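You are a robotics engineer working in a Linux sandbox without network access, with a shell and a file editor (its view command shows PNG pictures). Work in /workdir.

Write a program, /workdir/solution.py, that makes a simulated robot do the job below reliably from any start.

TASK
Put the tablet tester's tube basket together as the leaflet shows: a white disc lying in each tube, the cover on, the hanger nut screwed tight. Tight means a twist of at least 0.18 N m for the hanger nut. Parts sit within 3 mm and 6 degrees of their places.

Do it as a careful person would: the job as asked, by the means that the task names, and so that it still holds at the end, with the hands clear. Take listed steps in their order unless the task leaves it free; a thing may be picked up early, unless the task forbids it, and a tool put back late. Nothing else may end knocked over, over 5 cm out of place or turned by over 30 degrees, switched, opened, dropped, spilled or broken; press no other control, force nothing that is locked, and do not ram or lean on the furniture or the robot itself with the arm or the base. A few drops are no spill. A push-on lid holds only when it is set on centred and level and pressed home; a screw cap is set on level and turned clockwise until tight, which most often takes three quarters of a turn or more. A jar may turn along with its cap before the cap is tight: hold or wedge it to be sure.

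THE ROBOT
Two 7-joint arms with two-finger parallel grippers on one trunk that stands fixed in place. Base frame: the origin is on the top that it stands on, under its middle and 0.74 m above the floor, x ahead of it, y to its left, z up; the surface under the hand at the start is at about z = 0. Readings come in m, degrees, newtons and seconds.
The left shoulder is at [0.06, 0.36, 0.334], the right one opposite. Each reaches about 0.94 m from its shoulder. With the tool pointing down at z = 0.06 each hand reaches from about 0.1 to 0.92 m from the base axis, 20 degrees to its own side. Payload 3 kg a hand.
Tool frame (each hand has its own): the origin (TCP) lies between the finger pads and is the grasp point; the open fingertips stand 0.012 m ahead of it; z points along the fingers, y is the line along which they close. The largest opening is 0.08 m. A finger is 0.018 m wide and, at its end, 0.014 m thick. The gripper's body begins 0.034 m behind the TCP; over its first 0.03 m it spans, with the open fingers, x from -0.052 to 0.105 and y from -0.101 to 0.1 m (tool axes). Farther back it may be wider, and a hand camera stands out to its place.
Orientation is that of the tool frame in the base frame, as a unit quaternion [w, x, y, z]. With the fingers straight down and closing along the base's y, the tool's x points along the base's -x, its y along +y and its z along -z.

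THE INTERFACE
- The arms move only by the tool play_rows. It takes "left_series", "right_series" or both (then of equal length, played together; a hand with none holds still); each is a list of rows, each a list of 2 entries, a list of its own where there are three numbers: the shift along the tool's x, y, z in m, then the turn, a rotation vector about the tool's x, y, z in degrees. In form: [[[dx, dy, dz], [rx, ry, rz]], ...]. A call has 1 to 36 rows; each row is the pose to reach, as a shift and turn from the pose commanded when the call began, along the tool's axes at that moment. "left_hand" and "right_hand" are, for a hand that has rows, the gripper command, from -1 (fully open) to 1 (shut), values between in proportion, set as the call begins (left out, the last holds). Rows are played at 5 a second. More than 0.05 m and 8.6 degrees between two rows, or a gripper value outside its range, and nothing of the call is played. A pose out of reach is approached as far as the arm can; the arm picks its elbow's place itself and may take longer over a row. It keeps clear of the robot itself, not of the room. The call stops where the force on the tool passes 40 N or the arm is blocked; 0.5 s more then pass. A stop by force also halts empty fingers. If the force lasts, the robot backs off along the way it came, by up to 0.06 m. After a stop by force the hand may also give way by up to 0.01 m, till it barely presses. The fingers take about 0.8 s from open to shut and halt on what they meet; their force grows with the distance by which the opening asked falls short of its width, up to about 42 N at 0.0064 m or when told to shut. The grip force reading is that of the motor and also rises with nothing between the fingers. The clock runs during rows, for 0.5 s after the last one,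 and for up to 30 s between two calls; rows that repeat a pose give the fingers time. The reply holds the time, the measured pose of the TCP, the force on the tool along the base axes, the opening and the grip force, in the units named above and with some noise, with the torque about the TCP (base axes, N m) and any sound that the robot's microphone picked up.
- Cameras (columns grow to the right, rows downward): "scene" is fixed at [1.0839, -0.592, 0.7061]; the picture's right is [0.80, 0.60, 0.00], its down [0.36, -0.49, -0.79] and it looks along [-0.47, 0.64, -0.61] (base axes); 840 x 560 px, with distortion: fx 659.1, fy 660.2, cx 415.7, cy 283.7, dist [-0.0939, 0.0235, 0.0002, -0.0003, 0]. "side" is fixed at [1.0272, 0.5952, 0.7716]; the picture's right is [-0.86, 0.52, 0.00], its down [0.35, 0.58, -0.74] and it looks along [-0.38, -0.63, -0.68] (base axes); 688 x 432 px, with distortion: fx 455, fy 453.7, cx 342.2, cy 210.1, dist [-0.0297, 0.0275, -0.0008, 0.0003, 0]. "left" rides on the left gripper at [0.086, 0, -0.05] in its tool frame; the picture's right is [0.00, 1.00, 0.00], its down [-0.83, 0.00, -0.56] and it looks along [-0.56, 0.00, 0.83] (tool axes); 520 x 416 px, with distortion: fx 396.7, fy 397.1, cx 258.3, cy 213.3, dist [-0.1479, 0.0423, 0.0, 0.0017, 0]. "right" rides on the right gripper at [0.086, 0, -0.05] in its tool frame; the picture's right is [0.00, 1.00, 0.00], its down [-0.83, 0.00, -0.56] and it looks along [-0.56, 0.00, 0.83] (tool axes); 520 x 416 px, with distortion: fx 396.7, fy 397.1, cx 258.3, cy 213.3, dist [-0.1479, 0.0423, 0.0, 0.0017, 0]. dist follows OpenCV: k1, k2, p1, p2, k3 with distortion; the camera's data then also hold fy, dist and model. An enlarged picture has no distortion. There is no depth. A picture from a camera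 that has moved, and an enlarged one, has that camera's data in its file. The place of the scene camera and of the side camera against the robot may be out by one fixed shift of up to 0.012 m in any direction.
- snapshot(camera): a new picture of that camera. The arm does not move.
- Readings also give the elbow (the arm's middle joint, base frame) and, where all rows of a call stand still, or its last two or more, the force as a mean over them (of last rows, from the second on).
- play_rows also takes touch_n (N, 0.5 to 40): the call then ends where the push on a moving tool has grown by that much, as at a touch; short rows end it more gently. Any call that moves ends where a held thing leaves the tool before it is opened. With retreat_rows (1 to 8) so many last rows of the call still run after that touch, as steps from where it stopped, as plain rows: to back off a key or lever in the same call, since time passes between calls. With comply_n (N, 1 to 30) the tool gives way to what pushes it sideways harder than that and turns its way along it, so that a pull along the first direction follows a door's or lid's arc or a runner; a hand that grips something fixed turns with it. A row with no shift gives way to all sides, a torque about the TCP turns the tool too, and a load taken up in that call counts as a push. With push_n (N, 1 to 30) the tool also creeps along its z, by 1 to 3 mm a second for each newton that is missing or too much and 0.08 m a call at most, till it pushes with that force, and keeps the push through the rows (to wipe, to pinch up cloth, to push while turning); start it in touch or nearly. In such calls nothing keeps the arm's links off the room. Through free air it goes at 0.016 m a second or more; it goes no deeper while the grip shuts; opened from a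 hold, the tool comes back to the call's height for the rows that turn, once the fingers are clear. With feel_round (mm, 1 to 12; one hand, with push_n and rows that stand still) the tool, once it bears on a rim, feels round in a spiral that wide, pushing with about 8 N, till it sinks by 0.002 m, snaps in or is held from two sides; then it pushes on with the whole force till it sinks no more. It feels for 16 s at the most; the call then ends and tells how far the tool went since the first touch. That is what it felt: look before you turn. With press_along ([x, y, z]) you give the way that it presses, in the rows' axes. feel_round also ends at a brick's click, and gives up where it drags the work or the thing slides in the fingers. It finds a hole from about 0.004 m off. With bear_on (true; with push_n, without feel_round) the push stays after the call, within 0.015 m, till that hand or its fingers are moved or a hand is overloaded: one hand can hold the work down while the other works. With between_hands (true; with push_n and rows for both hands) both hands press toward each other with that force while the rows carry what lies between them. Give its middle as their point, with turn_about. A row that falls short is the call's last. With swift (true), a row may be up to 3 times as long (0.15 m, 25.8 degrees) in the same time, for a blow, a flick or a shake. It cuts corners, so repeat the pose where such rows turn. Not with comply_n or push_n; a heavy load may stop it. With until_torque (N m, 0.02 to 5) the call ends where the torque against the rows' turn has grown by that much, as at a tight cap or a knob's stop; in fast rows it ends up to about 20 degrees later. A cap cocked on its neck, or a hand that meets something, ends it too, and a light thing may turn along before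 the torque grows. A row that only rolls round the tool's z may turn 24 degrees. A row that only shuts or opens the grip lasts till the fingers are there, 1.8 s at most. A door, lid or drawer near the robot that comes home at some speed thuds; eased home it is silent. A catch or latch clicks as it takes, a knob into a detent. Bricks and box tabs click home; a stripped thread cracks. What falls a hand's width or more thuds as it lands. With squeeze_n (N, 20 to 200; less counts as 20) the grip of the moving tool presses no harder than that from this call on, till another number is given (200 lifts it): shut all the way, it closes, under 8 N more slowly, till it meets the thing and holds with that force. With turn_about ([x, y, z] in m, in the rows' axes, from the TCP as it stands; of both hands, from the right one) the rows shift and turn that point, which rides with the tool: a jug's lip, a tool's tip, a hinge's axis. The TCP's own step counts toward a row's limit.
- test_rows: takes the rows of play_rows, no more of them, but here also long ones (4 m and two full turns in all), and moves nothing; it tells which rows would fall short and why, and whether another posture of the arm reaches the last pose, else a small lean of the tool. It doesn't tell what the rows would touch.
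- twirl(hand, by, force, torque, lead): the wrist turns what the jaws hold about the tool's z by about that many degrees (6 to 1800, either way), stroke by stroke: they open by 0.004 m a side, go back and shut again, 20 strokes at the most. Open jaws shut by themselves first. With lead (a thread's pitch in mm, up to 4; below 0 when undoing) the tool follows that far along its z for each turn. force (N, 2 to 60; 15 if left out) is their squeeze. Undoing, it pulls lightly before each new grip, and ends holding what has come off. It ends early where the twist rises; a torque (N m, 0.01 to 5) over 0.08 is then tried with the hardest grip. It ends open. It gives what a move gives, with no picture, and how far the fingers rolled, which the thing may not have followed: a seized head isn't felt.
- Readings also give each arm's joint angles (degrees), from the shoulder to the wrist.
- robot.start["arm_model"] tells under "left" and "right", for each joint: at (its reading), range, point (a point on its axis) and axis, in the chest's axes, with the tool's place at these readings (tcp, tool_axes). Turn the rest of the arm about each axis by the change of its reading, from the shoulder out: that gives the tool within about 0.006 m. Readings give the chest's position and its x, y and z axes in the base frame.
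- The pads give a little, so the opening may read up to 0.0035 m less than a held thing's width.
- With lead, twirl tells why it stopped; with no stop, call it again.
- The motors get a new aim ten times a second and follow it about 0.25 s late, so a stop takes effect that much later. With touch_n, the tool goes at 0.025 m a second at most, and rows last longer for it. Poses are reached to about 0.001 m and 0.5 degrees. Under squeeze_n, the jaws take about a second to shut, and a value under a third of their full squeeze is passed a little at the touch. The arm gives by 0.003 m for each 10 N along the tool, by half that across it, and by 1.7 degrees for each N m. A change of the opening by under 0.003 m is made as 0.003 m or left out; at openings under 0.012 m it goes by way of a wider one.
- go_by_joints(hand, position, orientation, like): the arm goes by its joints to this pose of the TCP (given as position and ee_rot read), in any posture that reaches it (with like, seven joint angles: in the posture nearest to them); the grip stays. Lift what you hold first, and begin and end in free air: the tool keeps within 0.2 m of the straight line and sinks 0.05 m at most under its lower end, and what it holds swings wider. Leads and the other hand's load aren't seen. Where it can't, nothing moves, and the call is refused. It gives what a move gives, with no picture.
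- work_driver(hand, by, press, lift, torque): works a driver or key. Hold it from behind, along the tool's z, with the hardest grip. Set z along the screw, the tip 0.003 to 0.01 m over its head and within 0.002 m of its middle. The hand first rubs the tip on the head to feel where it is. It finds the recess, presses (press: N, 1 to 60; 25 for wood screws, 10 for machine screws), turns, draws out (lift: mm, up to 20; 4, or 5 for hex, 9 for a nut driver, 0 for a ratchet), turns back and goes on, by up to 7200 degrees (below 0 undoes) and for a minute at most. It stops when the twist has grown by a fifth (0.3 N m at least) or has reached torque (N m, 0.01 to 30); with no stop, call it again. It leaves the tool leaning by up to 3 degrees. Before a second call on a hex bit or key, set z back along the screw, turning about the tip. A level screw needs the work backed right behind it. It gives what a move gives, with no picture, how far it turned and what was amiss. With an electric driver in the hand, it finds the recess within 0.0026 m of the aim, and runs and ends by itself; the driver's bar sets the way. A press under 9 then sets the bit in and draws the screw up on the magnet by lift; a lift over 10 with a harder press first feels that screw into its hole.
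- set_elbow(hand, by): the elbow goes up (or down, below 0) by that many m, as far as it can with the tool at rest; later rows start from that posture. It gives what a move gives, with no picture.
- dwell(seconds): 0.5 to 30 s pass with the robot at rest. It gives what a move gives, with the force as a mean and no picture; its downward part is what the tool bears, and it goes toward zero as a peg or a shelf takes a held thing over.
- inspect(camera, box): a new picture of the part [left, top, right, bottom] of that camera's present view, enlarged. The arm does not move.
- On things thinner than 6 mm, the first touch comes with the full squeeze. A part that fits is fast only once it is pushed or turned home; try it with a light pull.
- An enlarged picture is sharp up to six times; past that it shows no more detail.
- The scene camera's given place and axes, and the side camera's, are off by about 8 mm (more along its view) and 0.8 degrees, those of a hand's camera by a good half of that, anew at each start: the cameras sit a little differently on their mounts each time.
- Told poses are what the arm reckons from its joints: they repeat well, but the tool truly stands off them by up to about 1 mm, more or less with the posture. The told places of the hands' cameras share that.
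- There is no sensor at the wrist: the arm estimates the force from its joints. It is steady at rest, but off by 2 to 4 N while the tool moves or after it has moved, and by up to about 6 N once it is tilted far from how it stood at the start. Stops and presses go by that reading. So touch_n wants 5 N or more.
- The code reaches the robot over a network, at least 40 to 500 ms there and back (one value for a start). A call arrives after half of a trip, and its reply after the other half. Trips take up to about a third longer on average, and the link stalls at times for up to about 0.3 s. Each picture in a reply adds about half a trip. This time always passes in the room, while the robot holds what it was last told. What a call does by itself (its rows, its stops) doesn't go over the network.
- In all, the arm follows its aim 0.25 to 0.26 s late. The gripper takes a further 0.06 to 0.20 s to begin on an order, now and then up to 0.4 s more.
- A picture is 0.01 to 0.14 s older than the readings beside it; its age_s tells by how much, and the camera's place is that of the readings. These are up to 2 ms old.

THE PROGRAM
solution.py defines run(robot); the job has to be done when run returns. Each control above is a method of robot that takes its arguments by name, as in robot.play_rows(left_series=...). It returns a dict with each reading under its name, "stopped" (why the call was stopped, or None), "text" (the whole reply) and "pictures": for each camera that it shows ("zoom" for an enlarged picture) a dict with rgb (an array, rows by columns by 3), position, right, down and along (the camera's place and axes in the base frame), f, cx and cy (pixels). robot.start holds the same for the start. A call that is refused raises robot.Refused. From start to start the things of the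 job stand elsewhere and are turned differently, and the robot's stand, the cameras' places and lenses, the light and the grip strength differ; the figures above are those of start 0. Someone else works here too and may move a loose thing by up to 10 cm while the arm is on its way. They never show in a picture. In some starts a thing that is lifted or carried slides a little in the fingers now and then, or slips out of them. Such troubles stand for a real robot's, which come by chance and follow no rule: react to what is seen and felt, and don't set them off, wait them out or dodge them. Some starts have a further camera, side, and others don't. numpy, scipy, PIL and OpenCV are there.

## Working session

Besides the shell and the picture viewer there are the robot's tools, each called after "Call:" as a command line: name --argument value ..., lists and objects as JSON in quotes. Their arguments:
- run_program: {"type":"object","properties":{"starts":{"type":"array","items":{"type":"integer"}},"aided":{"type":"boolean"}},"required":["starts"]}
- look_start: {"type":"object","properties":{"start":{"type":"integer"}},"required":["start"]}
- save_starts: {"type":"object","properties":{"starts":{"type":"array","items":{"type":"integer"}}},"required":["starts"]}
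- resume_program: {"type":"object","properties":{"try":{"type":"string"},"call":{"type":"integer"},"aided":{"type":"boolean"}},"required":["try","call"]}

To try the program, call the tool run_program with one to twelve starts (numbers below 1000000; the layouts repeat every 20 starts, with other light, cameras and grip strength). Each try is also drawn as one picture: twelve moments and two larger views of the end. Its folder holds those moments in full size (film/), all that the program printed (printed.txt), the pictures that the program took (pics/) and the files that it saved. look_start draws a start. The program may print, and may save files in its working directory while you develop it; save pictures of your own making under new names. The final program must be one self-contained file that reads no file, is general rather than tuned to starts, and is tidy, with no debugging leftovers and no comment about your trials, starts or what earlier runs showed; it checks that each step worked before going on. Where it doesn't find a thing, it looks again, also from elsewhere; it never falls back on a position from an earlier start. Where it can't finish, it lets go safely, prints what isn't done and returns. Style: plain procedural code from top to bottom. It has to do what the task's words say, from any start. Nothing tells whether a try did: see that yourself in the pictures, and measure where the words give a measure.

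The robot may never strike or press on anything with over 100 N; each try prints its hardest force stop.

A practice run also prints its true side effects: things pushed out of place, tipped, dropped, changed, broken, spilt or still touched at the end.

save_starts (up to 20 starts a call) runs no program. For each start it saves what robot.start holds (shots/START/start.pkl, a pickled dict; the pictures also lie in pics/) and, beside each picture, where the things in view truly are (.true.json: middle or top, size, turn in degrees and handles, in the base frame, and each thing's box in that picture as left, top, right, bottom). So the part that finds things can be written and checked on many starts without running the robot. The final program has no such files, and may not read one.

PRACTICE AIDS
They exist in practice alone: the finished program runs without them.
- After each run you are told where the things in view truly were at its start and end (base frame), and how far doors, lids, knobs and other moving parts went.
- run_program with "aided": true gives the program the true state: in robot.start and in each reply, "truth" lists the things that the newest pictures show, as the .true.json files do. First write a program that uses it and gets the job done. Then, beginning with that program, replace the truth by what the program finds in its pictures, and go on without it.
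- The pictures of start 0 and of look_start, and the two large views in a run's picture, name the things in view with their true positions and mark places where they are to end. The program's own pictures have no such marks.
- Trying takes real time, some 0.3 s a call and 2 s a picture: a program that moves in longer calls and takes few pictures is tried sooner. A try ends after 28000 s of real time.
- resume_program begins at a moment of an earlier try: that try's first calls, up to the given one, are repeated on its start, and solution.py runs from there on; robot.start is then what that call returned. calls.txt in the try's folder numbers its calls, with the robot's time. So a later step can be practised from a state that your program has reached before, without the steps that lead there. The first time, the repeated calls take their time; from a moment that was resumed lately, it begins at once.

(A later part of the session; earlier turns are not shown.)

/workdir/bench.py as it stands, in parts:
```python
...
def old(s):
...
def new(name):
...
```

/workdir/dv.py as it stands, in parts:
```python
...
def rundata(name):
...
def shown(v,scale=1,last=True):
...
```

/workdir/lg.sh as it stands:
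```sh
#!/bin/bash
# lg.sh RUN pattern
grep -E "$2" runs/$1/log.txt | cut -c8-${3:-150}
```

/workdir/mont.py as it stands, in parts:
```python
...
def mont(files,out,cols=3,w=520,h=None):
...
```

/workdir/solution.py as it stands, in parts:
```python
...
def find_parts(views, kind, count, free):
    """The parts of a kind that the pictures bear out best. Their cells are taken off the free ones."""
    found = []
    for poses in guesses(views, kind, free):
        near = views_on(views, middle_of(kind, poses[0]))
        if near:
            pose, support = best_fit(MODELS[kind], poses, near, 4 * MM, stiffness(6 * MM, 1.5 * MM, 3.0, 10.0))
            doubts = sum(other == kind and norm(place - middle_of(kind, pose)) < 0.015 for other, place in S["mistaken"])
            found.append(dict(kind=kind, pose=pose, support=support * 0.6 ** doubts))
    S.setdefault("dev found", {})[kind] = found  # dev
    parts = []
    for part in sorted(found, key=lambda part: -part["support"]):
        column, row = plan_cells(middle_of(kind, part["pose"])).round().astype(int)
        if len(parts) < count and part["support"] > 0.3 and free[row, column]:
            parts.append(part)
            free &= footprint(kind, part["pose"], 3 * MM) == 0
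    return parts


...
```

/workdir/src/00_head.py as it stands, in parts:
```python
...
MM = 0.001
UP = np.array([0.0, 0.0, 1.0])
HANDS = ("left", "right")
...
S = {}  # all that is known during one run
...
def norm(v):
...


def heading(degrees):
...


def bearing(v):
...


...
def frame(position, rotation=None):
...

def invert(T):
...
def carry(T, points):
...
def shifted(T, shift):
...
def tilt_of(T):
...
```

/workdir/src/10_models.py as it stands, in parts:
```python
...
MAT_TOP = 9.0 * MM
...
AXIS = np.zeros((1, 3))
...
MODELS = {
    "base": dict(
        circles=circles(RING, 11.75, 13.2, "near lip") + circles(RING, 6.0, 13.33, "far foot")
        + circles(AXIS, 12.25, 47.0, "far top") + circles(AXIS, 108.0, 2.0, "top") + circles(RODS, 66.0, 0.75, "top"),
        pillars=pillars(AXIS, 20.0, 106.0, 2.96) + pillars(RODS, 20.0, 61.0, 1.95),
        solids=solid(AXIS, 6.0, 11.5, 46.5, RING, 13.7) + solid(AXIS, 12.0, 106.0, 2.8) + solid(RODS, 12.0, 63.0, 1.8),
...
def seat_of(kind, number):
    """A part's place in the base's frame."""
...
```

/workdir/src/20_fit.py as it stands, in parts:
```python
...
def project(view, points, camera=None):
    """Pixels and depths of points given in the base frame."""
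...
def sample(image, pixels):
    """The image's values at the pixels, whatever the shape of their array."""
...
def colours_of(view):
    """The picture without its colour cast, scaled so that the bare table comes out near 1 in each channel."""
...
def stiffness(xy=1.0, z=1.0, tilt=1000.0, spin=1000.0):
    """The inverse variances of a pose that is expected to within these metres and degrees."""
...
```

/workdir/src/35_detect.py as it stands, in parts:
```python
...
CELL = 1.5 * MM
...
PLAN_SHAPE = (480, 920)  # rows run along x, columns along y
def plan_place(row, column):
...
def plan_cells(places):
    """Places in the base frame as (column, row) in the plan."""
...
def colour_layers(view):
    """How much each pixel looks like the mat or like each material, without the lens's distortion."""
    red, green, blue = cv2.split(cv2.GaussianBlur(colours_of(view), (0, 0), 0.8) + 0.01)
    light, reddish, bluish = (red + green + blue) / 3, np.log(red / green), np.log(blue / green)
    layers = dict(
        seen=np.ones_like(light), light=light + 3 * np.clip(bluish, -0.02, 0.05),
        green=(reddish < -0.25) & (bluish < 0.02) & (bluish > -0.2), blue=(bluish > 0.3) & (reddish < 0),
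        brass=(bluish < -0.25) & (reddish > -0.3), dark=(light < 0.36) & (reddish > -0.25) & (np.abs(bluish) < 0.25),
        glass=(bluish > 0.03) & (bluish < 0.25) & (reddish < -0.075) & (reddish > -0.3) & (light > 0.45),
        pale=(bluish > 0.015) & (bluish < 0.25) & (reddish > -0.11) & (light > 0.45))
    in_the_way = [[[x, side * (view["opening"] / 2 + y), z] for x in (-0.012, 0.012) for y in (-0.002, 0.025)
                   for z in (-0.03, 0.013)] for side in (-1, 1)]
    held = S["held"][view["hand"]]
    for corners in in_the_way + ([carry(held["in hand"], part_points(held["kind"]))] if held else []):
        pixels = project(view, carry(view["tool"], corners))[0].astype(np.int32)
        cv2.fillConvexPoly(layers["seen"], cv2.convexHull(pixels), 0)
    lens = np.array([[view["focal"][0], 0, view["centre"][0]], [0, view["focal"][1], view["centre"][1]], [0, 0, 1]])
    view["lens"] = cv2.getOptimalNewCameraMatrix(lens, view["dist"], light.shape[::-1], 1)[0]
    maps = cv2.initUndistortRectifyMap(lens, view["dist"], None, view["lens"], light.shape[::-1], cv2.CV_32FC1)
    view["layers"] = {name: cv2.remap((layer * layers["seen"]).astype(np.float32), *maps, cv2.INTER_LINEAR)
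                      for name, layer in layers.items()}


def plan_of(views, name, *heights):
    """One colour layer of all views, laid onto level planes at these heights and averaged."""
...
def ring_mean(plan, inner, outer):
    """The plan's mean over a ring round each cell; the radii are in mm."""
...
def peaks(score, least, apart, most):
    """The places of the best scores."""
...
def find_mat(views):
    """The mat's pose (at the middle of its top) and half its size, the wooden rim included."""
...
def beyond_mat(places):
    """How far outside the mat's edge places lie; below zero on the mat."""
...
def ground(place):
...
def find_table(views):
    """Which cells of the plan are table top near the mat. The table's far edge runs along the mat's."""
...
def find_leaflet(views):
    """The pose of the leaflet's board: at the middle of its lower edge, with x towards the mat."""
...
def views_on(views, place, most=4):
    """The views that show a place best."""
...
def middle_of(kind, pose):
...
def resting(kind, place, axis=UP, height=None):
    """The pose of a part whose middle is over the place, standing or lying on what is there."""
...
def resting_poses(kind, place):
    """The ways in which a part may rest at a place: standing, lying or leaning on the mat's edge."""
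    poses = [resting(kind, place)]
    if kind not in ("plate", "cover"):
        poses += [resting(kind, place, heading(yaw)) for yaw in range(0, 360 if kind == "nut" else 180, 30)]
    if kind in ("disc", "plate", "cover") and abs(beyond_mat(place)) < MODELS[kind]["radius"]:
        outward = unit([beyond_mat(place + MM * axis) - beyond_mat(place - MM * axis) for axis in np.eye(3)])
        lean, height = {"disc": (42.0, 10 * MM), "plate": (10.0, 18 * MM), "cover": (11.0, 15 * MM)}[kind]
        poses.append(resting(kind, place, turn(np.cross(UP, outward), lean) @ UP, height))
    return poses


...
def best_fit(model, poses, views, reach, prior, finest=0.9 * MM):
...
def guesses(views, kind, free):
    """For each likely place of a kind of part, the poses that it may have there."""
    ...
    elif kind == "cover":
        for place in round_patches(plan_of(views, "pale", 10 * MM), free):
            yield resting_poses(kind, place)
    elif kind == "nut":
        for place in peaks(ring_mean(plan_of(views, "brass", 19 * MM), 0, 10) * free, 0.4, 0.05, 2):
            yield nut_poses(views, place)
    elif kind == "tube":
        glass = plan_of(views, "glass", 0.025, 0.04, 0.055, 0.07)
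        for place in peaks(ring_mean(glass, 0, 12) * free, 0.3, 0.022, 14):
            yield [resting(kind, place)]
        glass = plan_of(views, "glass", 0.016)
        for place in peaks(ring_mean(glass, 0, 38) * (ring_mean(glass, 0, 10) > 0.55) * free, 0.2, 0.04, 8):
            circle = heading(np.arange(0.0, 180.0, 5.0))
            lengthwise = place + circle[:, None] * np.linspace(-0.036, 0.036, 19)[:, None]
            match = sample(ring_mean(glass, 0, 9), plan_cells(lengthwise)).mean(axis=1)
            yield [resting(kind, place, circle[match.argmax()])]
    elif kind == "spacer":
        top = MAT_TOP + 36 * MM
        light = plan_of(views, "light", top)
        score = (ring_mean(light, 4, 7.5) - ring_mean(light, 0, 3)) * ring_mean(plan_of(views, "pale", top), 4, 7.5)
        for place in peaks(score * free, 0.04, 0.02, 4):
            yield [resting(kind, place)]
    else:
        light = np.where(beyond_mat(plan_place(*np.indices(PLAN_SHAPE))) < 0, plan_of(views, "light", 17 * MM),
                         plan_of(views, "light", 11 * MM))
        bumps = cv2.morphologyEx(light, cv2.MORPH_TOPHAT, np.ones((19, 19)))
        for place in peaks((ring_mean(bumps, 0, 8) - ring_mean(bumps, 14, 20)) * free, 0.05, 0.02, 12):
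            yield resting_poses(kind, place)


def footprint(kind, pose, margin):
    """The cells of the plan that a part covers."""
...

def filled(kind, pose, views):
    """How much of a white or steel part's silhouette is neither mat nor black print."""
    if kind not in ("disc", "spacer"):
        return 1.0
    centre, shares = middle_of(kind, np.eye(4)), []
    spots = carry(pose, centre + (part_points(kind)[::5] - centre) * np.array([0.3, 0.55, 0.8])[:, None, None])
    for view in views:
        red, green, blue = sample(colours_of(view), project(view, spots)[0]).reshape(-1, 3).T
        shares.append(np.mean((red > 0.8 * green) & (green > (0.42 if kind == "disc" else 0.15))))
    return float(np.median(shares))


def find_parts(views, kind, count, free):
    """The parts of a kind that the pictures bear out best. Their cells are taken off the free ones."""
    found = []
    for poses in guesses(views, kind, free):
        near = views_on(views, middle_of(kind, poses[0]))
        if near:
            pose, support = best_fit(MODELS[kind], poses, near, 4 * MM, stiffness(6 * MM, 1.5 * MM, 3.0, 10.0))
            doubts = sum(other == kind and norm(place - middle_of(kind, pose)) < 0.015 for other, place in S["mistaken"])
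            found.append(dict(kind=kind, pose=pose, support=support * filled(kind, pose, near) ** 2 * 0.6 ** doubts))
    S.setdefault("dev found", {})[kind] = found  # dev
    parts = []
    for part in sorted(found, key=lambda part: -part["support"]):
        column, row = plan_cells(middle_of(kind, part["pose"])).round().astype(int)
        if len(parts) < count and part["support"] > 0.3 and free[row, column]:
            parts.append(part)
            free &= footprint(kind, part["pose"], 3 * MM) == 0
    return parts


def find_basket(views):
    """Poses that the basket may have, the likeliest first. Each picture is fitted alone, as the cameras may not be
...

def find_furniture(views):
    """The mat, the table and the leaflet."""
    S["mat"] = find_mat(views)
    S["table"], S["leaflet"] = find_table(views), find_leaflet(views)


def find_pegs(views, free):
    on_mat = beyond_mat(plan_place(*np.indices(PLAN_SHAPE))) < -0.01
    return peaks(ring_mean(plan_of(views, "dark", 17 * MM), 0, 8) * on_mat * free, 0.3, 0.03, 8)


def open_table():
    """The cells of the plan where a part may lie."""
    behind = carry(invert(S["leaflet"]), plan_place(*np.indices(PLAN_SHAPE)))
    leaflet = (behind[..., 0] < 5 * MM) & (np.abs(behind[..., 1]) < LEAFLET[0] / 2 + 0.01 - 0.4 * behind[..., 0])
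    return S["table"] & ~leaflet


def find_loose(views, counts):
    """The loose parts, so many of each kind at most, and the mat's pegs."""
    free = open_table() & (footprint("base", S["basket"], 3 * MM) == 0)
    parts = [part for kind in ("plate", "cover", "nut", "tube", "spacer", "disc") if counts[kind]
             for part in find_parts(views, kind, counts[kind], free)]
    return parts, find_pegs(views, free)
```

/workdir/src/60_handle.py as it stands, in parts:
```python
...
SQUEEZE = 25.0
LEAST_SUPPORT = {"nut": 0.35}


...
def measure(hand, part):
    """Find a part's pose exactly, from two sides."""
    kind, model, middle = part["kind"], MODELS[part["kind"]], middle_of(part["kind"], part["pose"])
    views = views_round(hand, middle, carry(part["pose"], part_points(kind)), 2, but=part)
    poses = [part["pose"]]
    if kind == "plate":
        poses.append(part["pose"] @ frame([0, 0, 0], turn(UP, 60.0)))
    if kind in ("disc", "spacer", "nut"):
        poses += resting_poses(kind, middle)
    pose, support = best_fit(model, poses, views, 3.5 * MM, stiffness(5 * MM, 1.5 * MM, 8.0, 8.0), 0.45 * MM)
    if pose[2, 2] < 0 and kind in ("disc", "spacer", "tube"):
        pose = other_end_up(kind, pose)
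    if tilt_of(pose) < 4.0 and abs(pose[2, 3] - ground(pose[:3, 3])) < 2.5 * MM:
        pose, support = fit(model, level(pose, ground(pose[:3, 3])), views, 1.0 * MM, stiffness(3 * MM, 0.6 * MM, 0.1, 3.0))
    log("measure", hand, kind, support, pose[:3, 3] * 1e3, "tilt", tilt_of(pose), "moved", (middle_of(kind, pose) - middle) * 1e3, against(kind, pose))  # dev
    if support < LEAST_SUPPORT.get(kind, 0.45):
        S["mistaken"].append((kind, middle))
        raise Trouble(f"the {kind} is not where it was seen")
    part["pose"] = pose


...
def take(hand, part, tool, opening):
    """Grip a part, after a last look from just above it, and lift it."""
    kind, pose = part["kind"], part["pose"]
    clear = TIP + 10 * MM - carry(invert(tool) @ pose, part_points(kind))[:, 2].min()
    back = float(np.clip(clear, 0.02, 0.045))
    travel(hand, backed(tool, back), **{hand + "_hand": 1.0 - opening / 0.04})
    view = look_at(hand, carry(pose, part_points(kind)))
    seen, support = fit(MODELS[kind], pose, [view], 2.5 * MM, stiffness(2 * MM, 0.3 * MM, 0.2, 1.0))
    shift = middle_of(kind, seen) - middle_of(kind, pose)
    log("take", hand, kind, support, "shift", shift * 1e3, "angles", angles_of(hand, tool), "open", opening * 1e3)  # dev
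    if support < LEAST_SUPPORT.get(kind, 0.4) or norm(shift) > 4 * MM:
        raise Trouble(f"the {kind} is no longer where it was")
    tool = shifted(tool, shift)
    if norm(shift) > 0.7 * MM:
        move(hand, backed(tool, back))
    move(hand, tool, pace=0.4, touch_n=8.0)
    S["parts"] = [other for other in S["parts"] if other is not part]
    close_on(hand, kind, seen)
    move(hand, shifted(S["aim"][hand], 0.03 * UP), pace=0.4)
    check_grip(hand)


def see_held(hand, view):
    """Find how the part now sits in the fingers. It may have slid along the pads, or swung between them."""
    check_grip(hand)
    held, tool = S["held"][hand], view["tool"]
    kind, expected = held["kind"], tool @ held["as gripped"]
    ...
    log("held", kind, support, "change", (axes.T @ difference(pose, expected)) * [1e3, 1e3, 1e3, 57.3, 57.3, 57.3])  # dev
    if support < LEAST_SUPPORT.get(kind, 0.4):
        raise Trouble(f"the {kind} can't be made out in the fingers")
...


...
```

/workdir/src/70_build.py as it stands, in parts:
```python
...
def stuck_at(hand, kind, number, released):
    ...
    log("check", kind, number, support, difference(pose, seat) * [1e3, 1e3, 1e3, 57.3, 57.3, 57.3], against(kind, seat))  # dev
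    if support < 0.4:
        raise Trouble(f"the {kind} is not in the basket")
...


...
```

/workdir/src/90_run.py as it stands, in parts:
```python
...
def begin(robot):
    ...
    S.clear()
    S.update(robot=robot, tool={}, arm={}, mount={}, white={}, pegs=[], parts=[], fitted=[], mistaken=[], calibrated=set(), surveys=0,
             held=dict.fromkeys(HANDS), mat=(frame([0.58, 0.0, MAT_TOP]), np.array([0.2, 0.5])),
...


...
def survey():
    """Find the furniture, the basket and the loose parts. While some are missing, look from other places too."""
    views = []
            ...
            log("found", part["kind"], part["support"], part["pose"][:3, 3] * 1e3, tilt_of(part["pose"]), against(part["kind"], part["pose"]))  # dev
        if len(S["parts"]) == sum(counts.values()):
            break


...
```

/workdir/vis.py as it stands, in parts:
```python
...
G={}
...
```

```bash
cd /workdir && python3 - <<'EOF'
p='src/35_detect.py'; s=open(p).read()
a=s.index('def filled'); b=s.index('def find_parts')
s=s[:a]+s[b:]
s=s.replace('support=support * filled(kind, pose, near) ** 2 * 0.6 ** doubts))','support=support * 0.6 ** doubts))')
s=s.replace('''            doubts = sum(other == kind and norm(place - middle_of(kind, pose)) < 0.015 for other, place in S["mistaken"])
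''','''            middle = middle_of(kind, pose)
            doubts = sum(other == kind and norm(place - middle) < 0.015 for other, place in S["mistaken"])
            doubts += kind in ("disc", "spacer") and np.all(np.abs(carry(invert(S["label"]), middle)[:2]) < [0.02, 0.07])
''')
s=s.replace('''def find_furniture(views):
    """The mat, the table and the leaflet."""
    S["mat"] = find_mat(views)
    S["table"], S["leaflet"] = find_table(views), find_leaflet(views)
''','''def find_label(views):
    """The pose of the printed strip on the mat, whose letters can pass for edges of small parts."""
    pose, half = S["mat"]
    xs, ys = (np.arange(4 * MM - size, size - 4 * MM, CELL) for size in half)
    places = carry(pose, np.stack(np.broadcast_arrays(xs[:, None], ys[None, :], 0.0), axis=-1))
    light = sample(plan_of(views, "light", MAT_TOP), plan_cells(places))
    strip = ndimage.uniform_filter(light - cv2.morphologyEx(light, cv2.MORPH_OPEN, np.ones((31, 1))), (9, 75), mode="constant")
    return frame(places[np.unravel_index(strip.argmax(), strip.shape)], pose[:3, :3])


def find_furniture(views):
    S["mat"] = find_mat(views)
    S["table"], S["leaflet"], S["label"] = find_table(views), find_leaflet(views), find_label(views)
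''')
s=s.replace('''        glass=(bluish > 0.03) & (bluish < 0.25) & (reddish < -0.075) & (reddish > -0.3) & (light > 0.45),
''','''        glass=(bluish > 0.03) & (bluish < 0.25) & (reddish < -0.02) & (reddish > -0.3) & (light > 0.45),
''')
s=s.replace('''        for place in peaks(ring_mean(glass, 0, 12) * free, 0.3, 0.022, 14):
            yield [resting(kind, place)]
''','''        for place in peaks(ring_mean(glass, 0, 12) * free, 0.25, 0.022, 14):
            yield [resting(kind, place + step) for step in np.r_[AXIS, 7 * MM * heading(60.0 * np.arange(6))]]
''')
open(p,'w').write(s)
EOF
export OMP_NUM_THREADS=1 OPENBLAS_NUM_THREADS=1; python3 bench.py old 013_start25
```

```text
0 5s base e8 pegs 4 | pl 0.89 | co 0.92 x0.10 | nu 0.34 t0 | tu 0.46 x0.28 | sp 0.70 x0.26 | di 0.76 0.61(!e266 t0 @549,-256) x0.58 MISS(635,369 t90)
1 6s base e3 pegs 6 | pl 0.82 | co 0.77 x0.24 | nu 0.39 t90 | tu 0.41 0.35(!e4 t0 @716,26) x0.26 | sp 0.54 x0.30 | di 0.63 x0.41
2 5s base e4 pegs 6 | pl 0.84 | co 0.93 x0.14 | nu 0.47 t90 | tu 0.50 x0.32 | sp 0.73 x0.30 | di 0.66 x0.53
3 6s base e9 pegs 6 | pl 0.73 | co 0.78 x0.09 | nu 0.41 t90 | tu 0.62 x0.27 | sp 0.71 x0.28 | di 0.53 x0.40
4 6s base e4 pegs 6 | pl 0.83 | co 0.90 | nu 0.55 t90 | tu 0.55 x0.27 | sp 0.69 x0.23 | di 0.73 x0.37
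6 5s base e5 pegs 6 | pl 0.79 | co 0.89 x0.15 | nu 0.54 t89 | tu 0.59 x0.35 | sp 0.73 x0.30 | di 0.75 x0.42
7 5s base e6 pegs 6 | pl 0.89 | co 0.86 x0.04 | nu 0.38 t90 | tu 0.54 x0.32 | sp 0.65 x0.26 | di 0.76 x0.35
8 5s base e3 pegs 6 | pl 0.75 | co 0.89 x0.18 | nu 0.47 t89 | tu 0.47 x0.31 | sp 0.70 x0.28 | di 0.75 x0.35
12 5s base e3 pegs 6 | pl 0.84 | co 0.88 x0.12 | nu 0.41 t0 | tu 0.62 0.63(!e10 t0 @723,-77) x0.32 MISS(721,-78 t0) | sp 0.64 x0.27 | di 0.74 x0.36
13 5s base e5 pegs 6 | pl 0.79 | co 0.72 | nu 0.46 t90 | tu 0.62 0.33(!e8 t12 @354,-135) x0.24 | sp 0.55 x0.30 | di 0.52 x0.45
14 5s base e4 pegs 6 | pl 0.91 | co 0.81 x0.07 | nu 0.51 t90 | tu 0.61 x0.31 MISS(668,-272 t0) | sp 0.63 x0.29 | di 0.57 x0.34
17 5s base e7 pegs 6 | pl 0.64 | co 0.82 x0.24 | nu 0.40 t89 | tu 0.59 0.41(!e32 t1 @673,-408) x0.28 MISS(766,-101 t90) | sp 0.68 x0.36 | di 0.73 0.50(!e5 t43 @438,-20) x0.48
013_start25 6s base e10 pegs 5 | pl 0.63 | co 0.90 x0.21 | nu 0.37 t0 | tu 0.51 x0.38 | sp 0.47 x0.23 | di 0.69 0.63(!e296 t0 @545,-211) x0.59 MISS(503,82 t0)
```

```bash
cd /workdir && cat > t13.py <<'EOF'
from bench import *
ims=[]
def crop(name,kind,place,n=3):
    V,T=old(name) if isinstance(name,int) else new(name)
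    for v in V: colour_layers(v)
    find_furniture(V); tb=[t for t in T if t['name']=='basket base'][0]; S['basket']=frame([tb['centre'][0],tb['centre'][1],MAT_TOP])
    parts,S['pegs']=find_loose(V,dict(plate=1,cover=1,nut=1,tube=6,spacer=1,disc=6))
    place=np.array(place)*1e-3
    c=min(S['dev found'][kind],key=lambda p:norm(middle_of(kind,p['pose'])-place))
    print(name,kind,place,'nearest cand',np.round(middle_of(kind,c['pose'])*1e3),round(c['support'],2),round(tilt_of(c['pose'])),[t['centre'] for t in T if norm(place[:2]-t['centre'][:2])<.01])
    for v in (views_on(V,place)*3)[:n]:
        v['fits']=[dict(model=kind,pose=c['pose'],support=c['support'],screens=[])]; v['number']=0
        u=project(v,place)[0]; im=cv2.copyMakeBorder(shown(v,3),150,150,150,150,0); x,y=(u*3).astype(int)+150
        ims.append(im[y-150:y+150,x-150:x+150])
crop('013_start25','disc',[503,82,14]); crop('013_start25','disc',[545,-211,14]); crop(0,'disc',[635,369,14]); crop(12,'tube',[721,-78,45]); crop(14,'tube',[668,-272,48]); crop(17,'tube',[766,-101,13])
mont(ims,'v/a.png',6,250)
EOF
python3 t13.py
```

```text
013_start25 disc [0.503 0.082 0.014] nearest cand [504.  81.  14.] 0.59 0 [[0.503, 0.082, 0.014]]
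013_start25 disc [ 0.545 -0.211  0.014] nearest cand [ 545. -211.   14.] 0.63 0 []
0 disc [0.635 0.369 0.014] nearest cand [634. 369.  10.] 0.59 90 [[0.635, 0.369, 0.01]]
12 tube [ 0.721 -0.078  0.045] nearest cand [723. -77.  39.] 0.63 0 [[0.721, -0.078, 0.048]]
14 tube [ 0.668 -0.272  0.048] nearest cand [ 554. -362.   48.] 0.75 0 [[0.668, -0.272, 0.048]]
17 tube [ 0.766 -0.101  0.013] nearest cand [ 765. -103.   13.] 0.39 90 [[0.766, -0.101, 0.013]]
```

View /workdir/v/a.png

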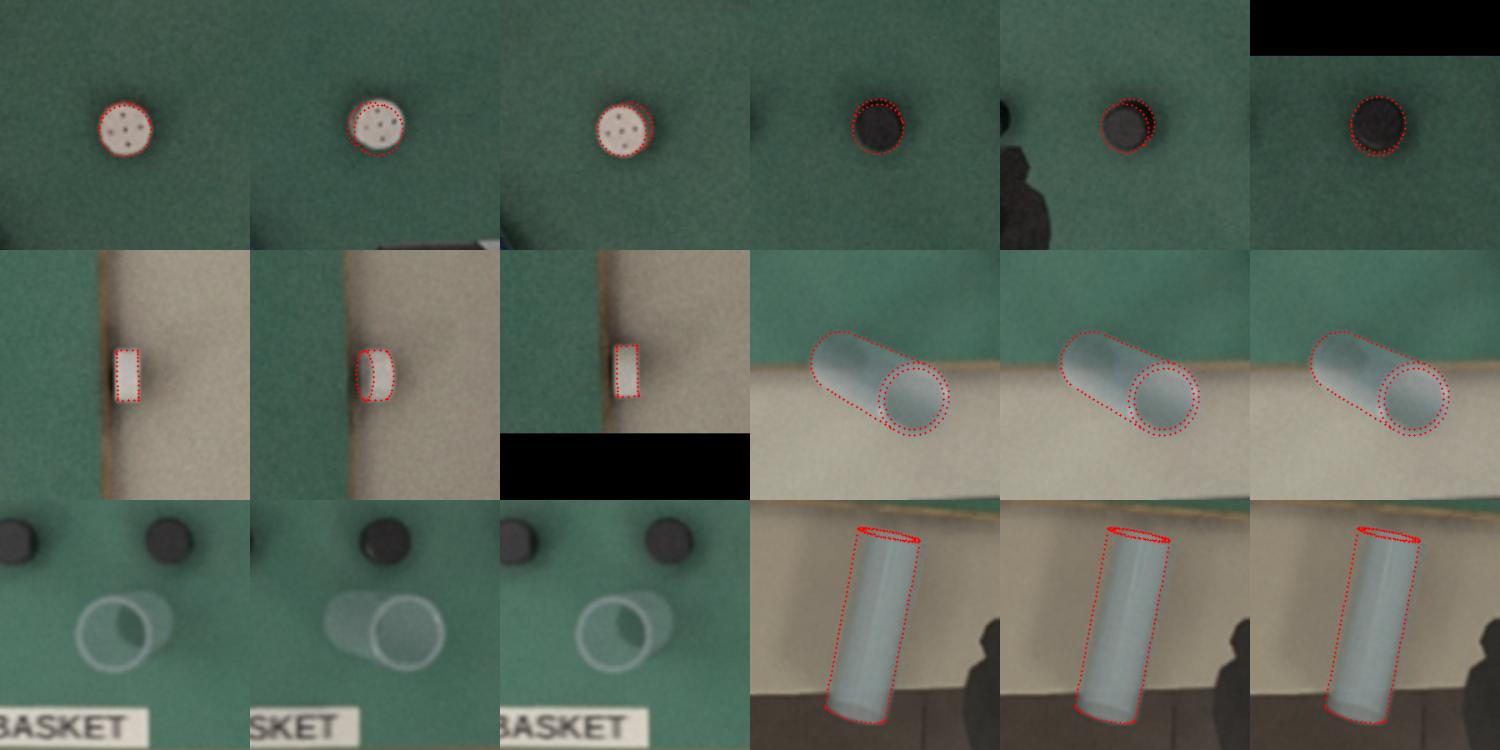

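```bash
cd /workdir && python3 - <<'EOF'
p='src/35_detect.py'; s=open(p).read()
s=s.replace('''        glass=(bluish > 0.03) & (bluish < 0.25) & (reddish < -0.02) & (reddish > -0.3) & (light > 0.45),
''','''        glass=(bluish > 0.02) & (bluish < 0.25) & (reddish < -0.02) & (reddish > -0.36) & (light > 0.38),
''')
a=s.index('def find_loose')
s=s[:a]+'''def find_loose(views, counts):
    """The loose parts, so many of each kind at most, and the mat's pegs, which are as large as discs but black."""
    free = open_table() & (footprint("base", S["basket"], 3 * MM) == 0)
    parts = [part for kind in ("plate", "cover", "nut", "tube") for part in find_parts(views, kind, counts[kind], free)]
    on_mat = beyond_mat(plan_place(*np.indices(PLAN_SHAPE))) < -0.01
    pegs = peaks(ring_mean(plan_of(views, "dark", 17 * MM), 0, 8) * on_mat * free, 0.3, 0.03, 8)
    for peg in pegs:
        free &= footprint("disc", frame(peg), 3 * MM) == 0
    return parts + [part for kind in ("spacer", "disc") for part in find_parts(views, kind, counts[kind], free)], pegs
'''
a=s.index('def find_pegs'); b=s.index('def open_table')
s=s[:a]+s[b:]
s=s.replace('for poses in guesses(views, kind, free):','for poses in guesses(views, kind, free) if count else []:')
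s=s.replace('''    poses = [resting(kind, place)]
    if kind not in ("plate", "cover"):''','''    poses = [resting(kind, place)]
    if abs(beyond_mat(place)) < 0.012:
        poses.append(shifted(poses[0], (MAT_TOP - 2 * ground(place)) * UP))
    if kind not in ("plate", "cover"):''')
s=s.replace('''        for place in peaks(score * free, 0.04, 0.02, 4):
            yield [resting(kind, place)]
''','''        for place in peaks(score * free, 0.04, 0.02, 4):
            yield [resting(kind, place)]
        if S["surveys"] > 1:
            for place in peaks(ring_mean(plan_of(views, "pale", 14 * MM), 0, 12) * free, 0.2, 0.03, 10):
                yield resting_poses(kind, place)
''')
open(p,'w').write(s)
p='src/90_run.py'; s=open(p).read()
s=s.replace('''        if len(S["parts"]) == sum(counts.values()):''','''        if sum(part["support"] > 0.45 or part["kind"] == "nut" for part in S["parts"]) == sum(counts.values()):''')
s=s.replace("While some are missing, look from other places too.","While some are missing or doubtful, look from other places too.")
open(p,'w').write(s)
p='src/60_handle.py'; s=open(p).read()
s=s.replace('''    if kind in ("disc", "spacer", "nut"):
        poses += resting_poses(kind, middle)
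''','''    else:
        poses += resting_poses(kind, middle)
''')
s=s.replace('LEAST_SUPPORT = {"nut": 0.35}\n','')
s=s.replace('if support < LEAST_SUPPORT.get(kind, 0.45):','if support < (0.45 if kind == "nut" else 0.6):')
s=s.replace('if support < LEAST_SUPPORT.get(kind, 0.4) or norm(shift)','if support < 0.4 or norm(shift)')
s=s.replace('if support < LEAST_SUPPORT.get(kind, 0.4):','if support < 0.4:')
open(p,'w').write(s)
EOF
sed -i "s/mistaken=\[\],/mistaken=[],surveys=1,/g" bench.py; export OMP_NUM_THREADS=1 OPENBLAS_NUM_THREADS=1; python3 bench.py old 013_start25; cat > t13.py <<'EOF'
from dv import *
V,T=rundata('013_start25'); S['held']=dict.fromkeys(HANDS)
G['log']=lambda *a: print(a[0],[(round(m,2),p.round()) for m,p in a[1]])
for vs in (V[110:122],V[124:136]):
    for v in vs: colour_layers(v)
    find_furniture(vs); p=find_basket(vs)[0]; print(bearing(p[:3,0]))
EOF
python3 t13.py; ./lg.sh 013_start25 "measure|take" 60 | awk '{printf "%s %s %s %s | ", $3,$5,$6,($3=="measure"?"":"")} END{print ""}'
```

```text
0 5s base e8 pegs 5 | pl 0.89 | co 0.92 x0.10 | nu 0.34 t0 | tu 0.46 x0.27 | sp 0.70 x0.26 | di 0.59 x0.37
1 5s base e3 pegs 6 | pl 0.82 | co 0.77 x0.24 | nu 0.39 t90 | tu 0.41 0.34(!e4 t0 @716,25) x0.26 | sp 0.54 x0.30 | di 0.63 x0.41
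2 5s base e4 pegs 6 | pl 0.84 | co 0.93 x0.14 | nu 0.47 t90 | tu 0.53 x0.32 | sp 0.73 x0.30 | di 0.66 x0.53
3 5s base e9 pegs 6 | pl 0.73 | co 0.78 x0.09 | nu 0.41 t90 | tu 0.62 x0.40 | sp 0.71 x0.28 | di 0.53 0.70(!e10 t0 @722,71) x0.40 MISS(721,75 t0)
4 5s base e4 pegs 6 | pl 0.83 | co 0.90 | nu 0.55 t90 | tu 0.55 x0.33 | sp 0.69 x0.23 | di 0.73 x0.37
6 5s base e5 pegs 6 | pl 0.79 | co 0.92 x0.15 | nu 0.54 t89 | tu 0.59 x0.34 | sp 0.73 x0.30 | di 0.75 x0.42
7 5s base e6 pegs 6 | pl 0.89 | co 0.86 x0.04 | nu 0.38 t90 | tu 0.53 x0.35 | sp 0.65 x0.26 | di 0.76 x0.35
8 5s base e3 pegs 6 | pl 0.75 | co 0.89 x0.18 | nu 0.47 t89 | tu 0.40 x0.31 | sp 0.70 x0.28 | di 0.75 x0.35
12 6s base e3 pegs 6 | pl 0.84 | co 0.88 x0.12 | nu 0.41 t0 | tu 0.62 x0.26 | sp 0.64 x0.27 | di 0.74 x0.36
13 6s base e5 pegs 6 | pl 0.79 | co 0.72 | nu 0.46 t90 | tu 0.62 0.33(!e8 t12 @354,-135) x0.27 | sp 0.55 x0.30 | di 0.52 x0.45
14 6s base e4 pegs 6 | pl 0.91 | co 0.81 x0.07 | nu 0.51 t90 | tu 0.61 x0.29 | sp 0.63 x0.29 | di 0.57 0.76(!e10 t0 @713,96) x0.34 MISS(712,98 t0)
17 5s base e7 pegs 6 | pl 0.64 | co 0.82 x0.24 | nu 0.40 t89 | tu 0.59 0.41(!e32 t1 @673,-408) x0.39 MISS(766,-101 t90) | sp 0.68 x0.36 | di 0.73 0.53(!e4 t43 @439,-20) x0.48
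013_start25 6s base e10 pegs 6 | pl 0.63 | co 0.90 x0.21 | nu 0.37 t0 | tu 0.51 x0.38 | sp 0.47 x0.23 | di 0.59 x0.38
find basket [(0.7, array([580., -12.,   9.]))]
7.983395498445884
find basket [(0.64, array([578., -11.,   9.]))]
8.000432619589088
measure spacer 0.70  | take spacer 0.50  | measure plate 0.92  | take plate 0.91  | measure tube 0.94  | take tube 0.94  | measure tube 0.70  | take tube 0.94  | measure tube 0.91  | take tube 0.90  | measure tube 0.94  | take tube 0.93  | measure tube 0.90  | take tube 0.91  | measure tube 0.90  | take tube 0.89  | measure disc 0.99  | take disc 0.99  | measure disc 0.99  | take disc 0.99  | measure disc 0.99  | take disc 0.96  | measure disc 0.99  | take disc 0.99  | measure disc 0.45  | take disc 0.45  | reply the right  | TROUBLE right arm  | reply the right  | TROUBLE right arm  | reply stops so  | TROUBLE right arm  | reply the right  | TROUBLE right arm  | 
```

```bash
cd /workdir && ./lg.sh 013_start25 "spacer|measure right tube 0.7" 170; python3 dv.py 013_start25 22 23 24 25 26 27
```

```text
c49 v21 found spacer 0.47 [655.97 8.32 9.16] 0.34 true-est [-0.02 0.58 -0.16] true tilt 0
c53 v23 measure left spacer 0.70 [656.33 9.09 9.35] tilt 0.01 moved [0.31 0.67 0.19] true-est [-0.33 -0.09 -0.35] true tilt 0
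c55 v24 take left spacer 0.50 shift [-0.30 0.30 0.03] angles [-150.00 0.01 -0.00] open 30.00
c60 v25 held spacer 0.72 change [-0.08 -0.22 -0.06 -0.13 0.78 0.00]
c60 v25 aim spacer 0 115.00 miss [-0.29 -0.41 0.20 0.71 -0.42 -0.02] yaw -127.47
c63 v26 slid? spacer 0.64 0.95 [1.87 -0.29 -0.98 -0.02 1.39 0.00]
c63 v26 held spacer 0.95 change [1.87 -0.29 -0.98 -0.02 1.39 0.00]
c63 v26 aim spacer 0 99.00 miss [0.78 1.52 0.63 0.42 -0.19 -0.10] yaw -127.41
c65 v27 held spacer 0.96 change [-0.18 0.01 0.14 -0.04 0.10 0.00]
c65 v27 aim spacer 0 99.00 miss [0.08 0.39 0.25 0.05 0.00 -0.05] yaw -127.45
c67 v27 enter spacer 0 rise 30.00 short -0.05 [0.40 0.60 -1.20]
c71 v28 check spacer 0 0.77 [0.15 -0.13 -0.04 -0.03 -0.09 0.00] true-est [-0.57 -0.45 -0.77] true tilt 0
c121 v44 measure right tube 0.70 [461.92 -319.77 8.78] tilt 0.02 moved [0.41 0.47 -0.03] true-est [0.07 -0.22 0.47] true tilt 0
```

View /workdir/v/a.png

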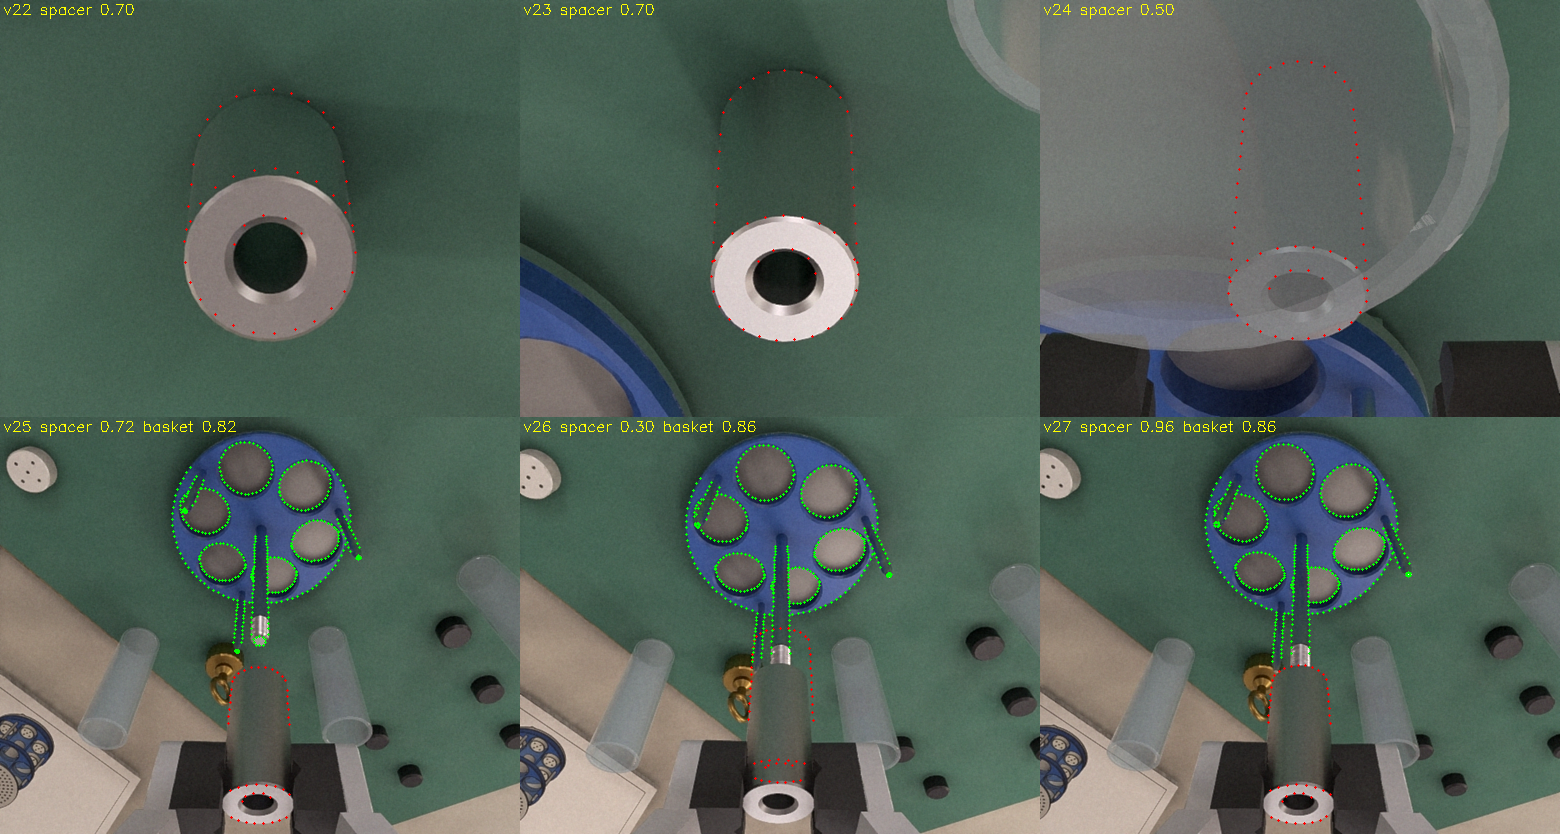

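```bash
cd /workdir && cat > t13.py <<'EOF'
from dv import *
V,T=rundata('013_start25')
rim=dict(MODELS['tube'],circles=MODELS['tube']['circles'][:2],pillars=[])
for k,i in enumerate((42,49,56,63,70,77)):
    v=V[i]; B=[f for f in v['fits'] if not isinstance(f['model'],str)][0]['pose']; out=[]
    for n in range(6):
        seat=B@seat_of('tube',n); r=[]
        for m in (MODELS['tube'],rim):
            p,s=best_fit(m,[shifted(seat,z*MM*UP) for z in (0,4,8)],[v],2*MM,stiffness(.7*MM,2*MM,1 if m is not rim else .1,1.5),.35*MM)
            r.append('%.2f/%+.1f'%(s,(p[2,3]-seat[2,3])*1e3))
        out.append(('*' if n<=k else ' ')+' '.join(r))
    print(' |'.join(out))
def holes_show(view, pose):
    steps = np.arange(-40, 41) * 0.25 * MM
    face = np.stack(np.broadcast_arrays(steps[None, :], steps[:, None], 9.5 * MM), axis=-1)
    patch = sample(colours_of(view)[..., 1], project(view, carry(pose, face))[0])
    dark = 1.0 - cv2.GaussianBlur(patch, (0, 0), 1.5) / (cv2.GaussianBlur(patch, (0, 0), 7.0) + 0.02)
    holes = np.array([np.r_[AXIS, 24.0 * heading(spin + 90.0 * np.arange(4))] for spin in range(0, 90, 5)])[..., :2]
    shifts = np.stack(np.meshgrid(np.arange(32, 49), np.arange(32, 49)), axis=-1).reshape(-1, 1, 1, 2)
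    return float(sample(dark, holes + shifts).min(axis=2).max())
for i in (84,92,99,106):
    v=V[i]; B=[f for f in v['fits'] if not isinstance(f['model'],str)][0]['pose']
    print([round(holes_show(v,B@seat_of('disc',n)),2) for n in range(6)],'heights',[round(holes_show(v,shifted(B@seat_of('disc',(84,92,99,106).index(i)),z*MM*UP)),2) for z in (0,20,40,60,75)])
EOF
python3 t13.py
```

```text
*0.75/-0.4 0.90/-0.4 | 0.20/+3.6 0.19/-0.0 | 0.31/+4.3 0.22/+7.4 | 0.35/-0.3 0.21/+8.0 | 0.30/+3.7 0.27/+4.1 | 0.28/+0.2 0.26/+0.3
*0.79/-0.2 0.96/-0.3 |*0.72/-0.1 0.95/-0.2 | 0.18/+4.1 0.19/+8.7 | 0.27/+3.9 0.15/+0.0 | 0.31/+7.7 0.30/+7.6 | 0.32/+4.2 0.27/+4.3
*0.92/-0.3 0.95/-0.4 |*0.71/-0.3 0.90/-0.2 |*0.70/-0.2 0.96/-0.2 | 0.18/+3.6 0.18/+3.8 | 0.31/+4.0 0.26/-0.7 | 0.31/+4.2 0.26/+7.7
*0.57/-0.3 0.79/-0.3 |*0.59/-0.1 0.86/-0.1 |*0.64/-0.0 0.91/-0.1 |*0.79/-0.1 0.94/-0.4 | 0.34/+3.8 0.31/+4.1 | 0.28/+4.0 0.18/+8.0
*0.68/-0.2 0.84/-0.2 |*0.43/+0.0 0.70/-0.0 |*0.64/+0.1 0.87/-0.0 |*0.65/-0.1 0.89/-0.1 |*0.75/-0.1 0.88/-0.2 | 0.35/+3.4 0.32/+8.0
*0.73/-0.2 0.92/-0.2 |*0.87/+0.3 0.96/+0.3 |*0.80/-0.2 0.92/-0.2 |*0.72/+0.1 0.92/+0.1 |*0.56/+0.0 0.77/+0.0 |*0.62/+0.1 0.80/+0.1
[0.49, 0.08, 0.04, 0.04, 0.07, 0.04] heights [0.49, 0.35, 0.08, 0.01, 0.04]
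[0.24, 0.51, 0.07, 0.07, 0.04, 0.05] heights [0.51, 0.35, 0.09, 0.02, 0.08]
[0.08, 0.09, 0.44, 0.09, 0.06, 0.04] heights [0.44, 0.29, 0.09, 0.02, 0.03]
[0.09, 0.04, 0.04, 0.41, 0.04, 0.07] heights [0.41, 0.27, 0.06, 0.07, 0.07]
```

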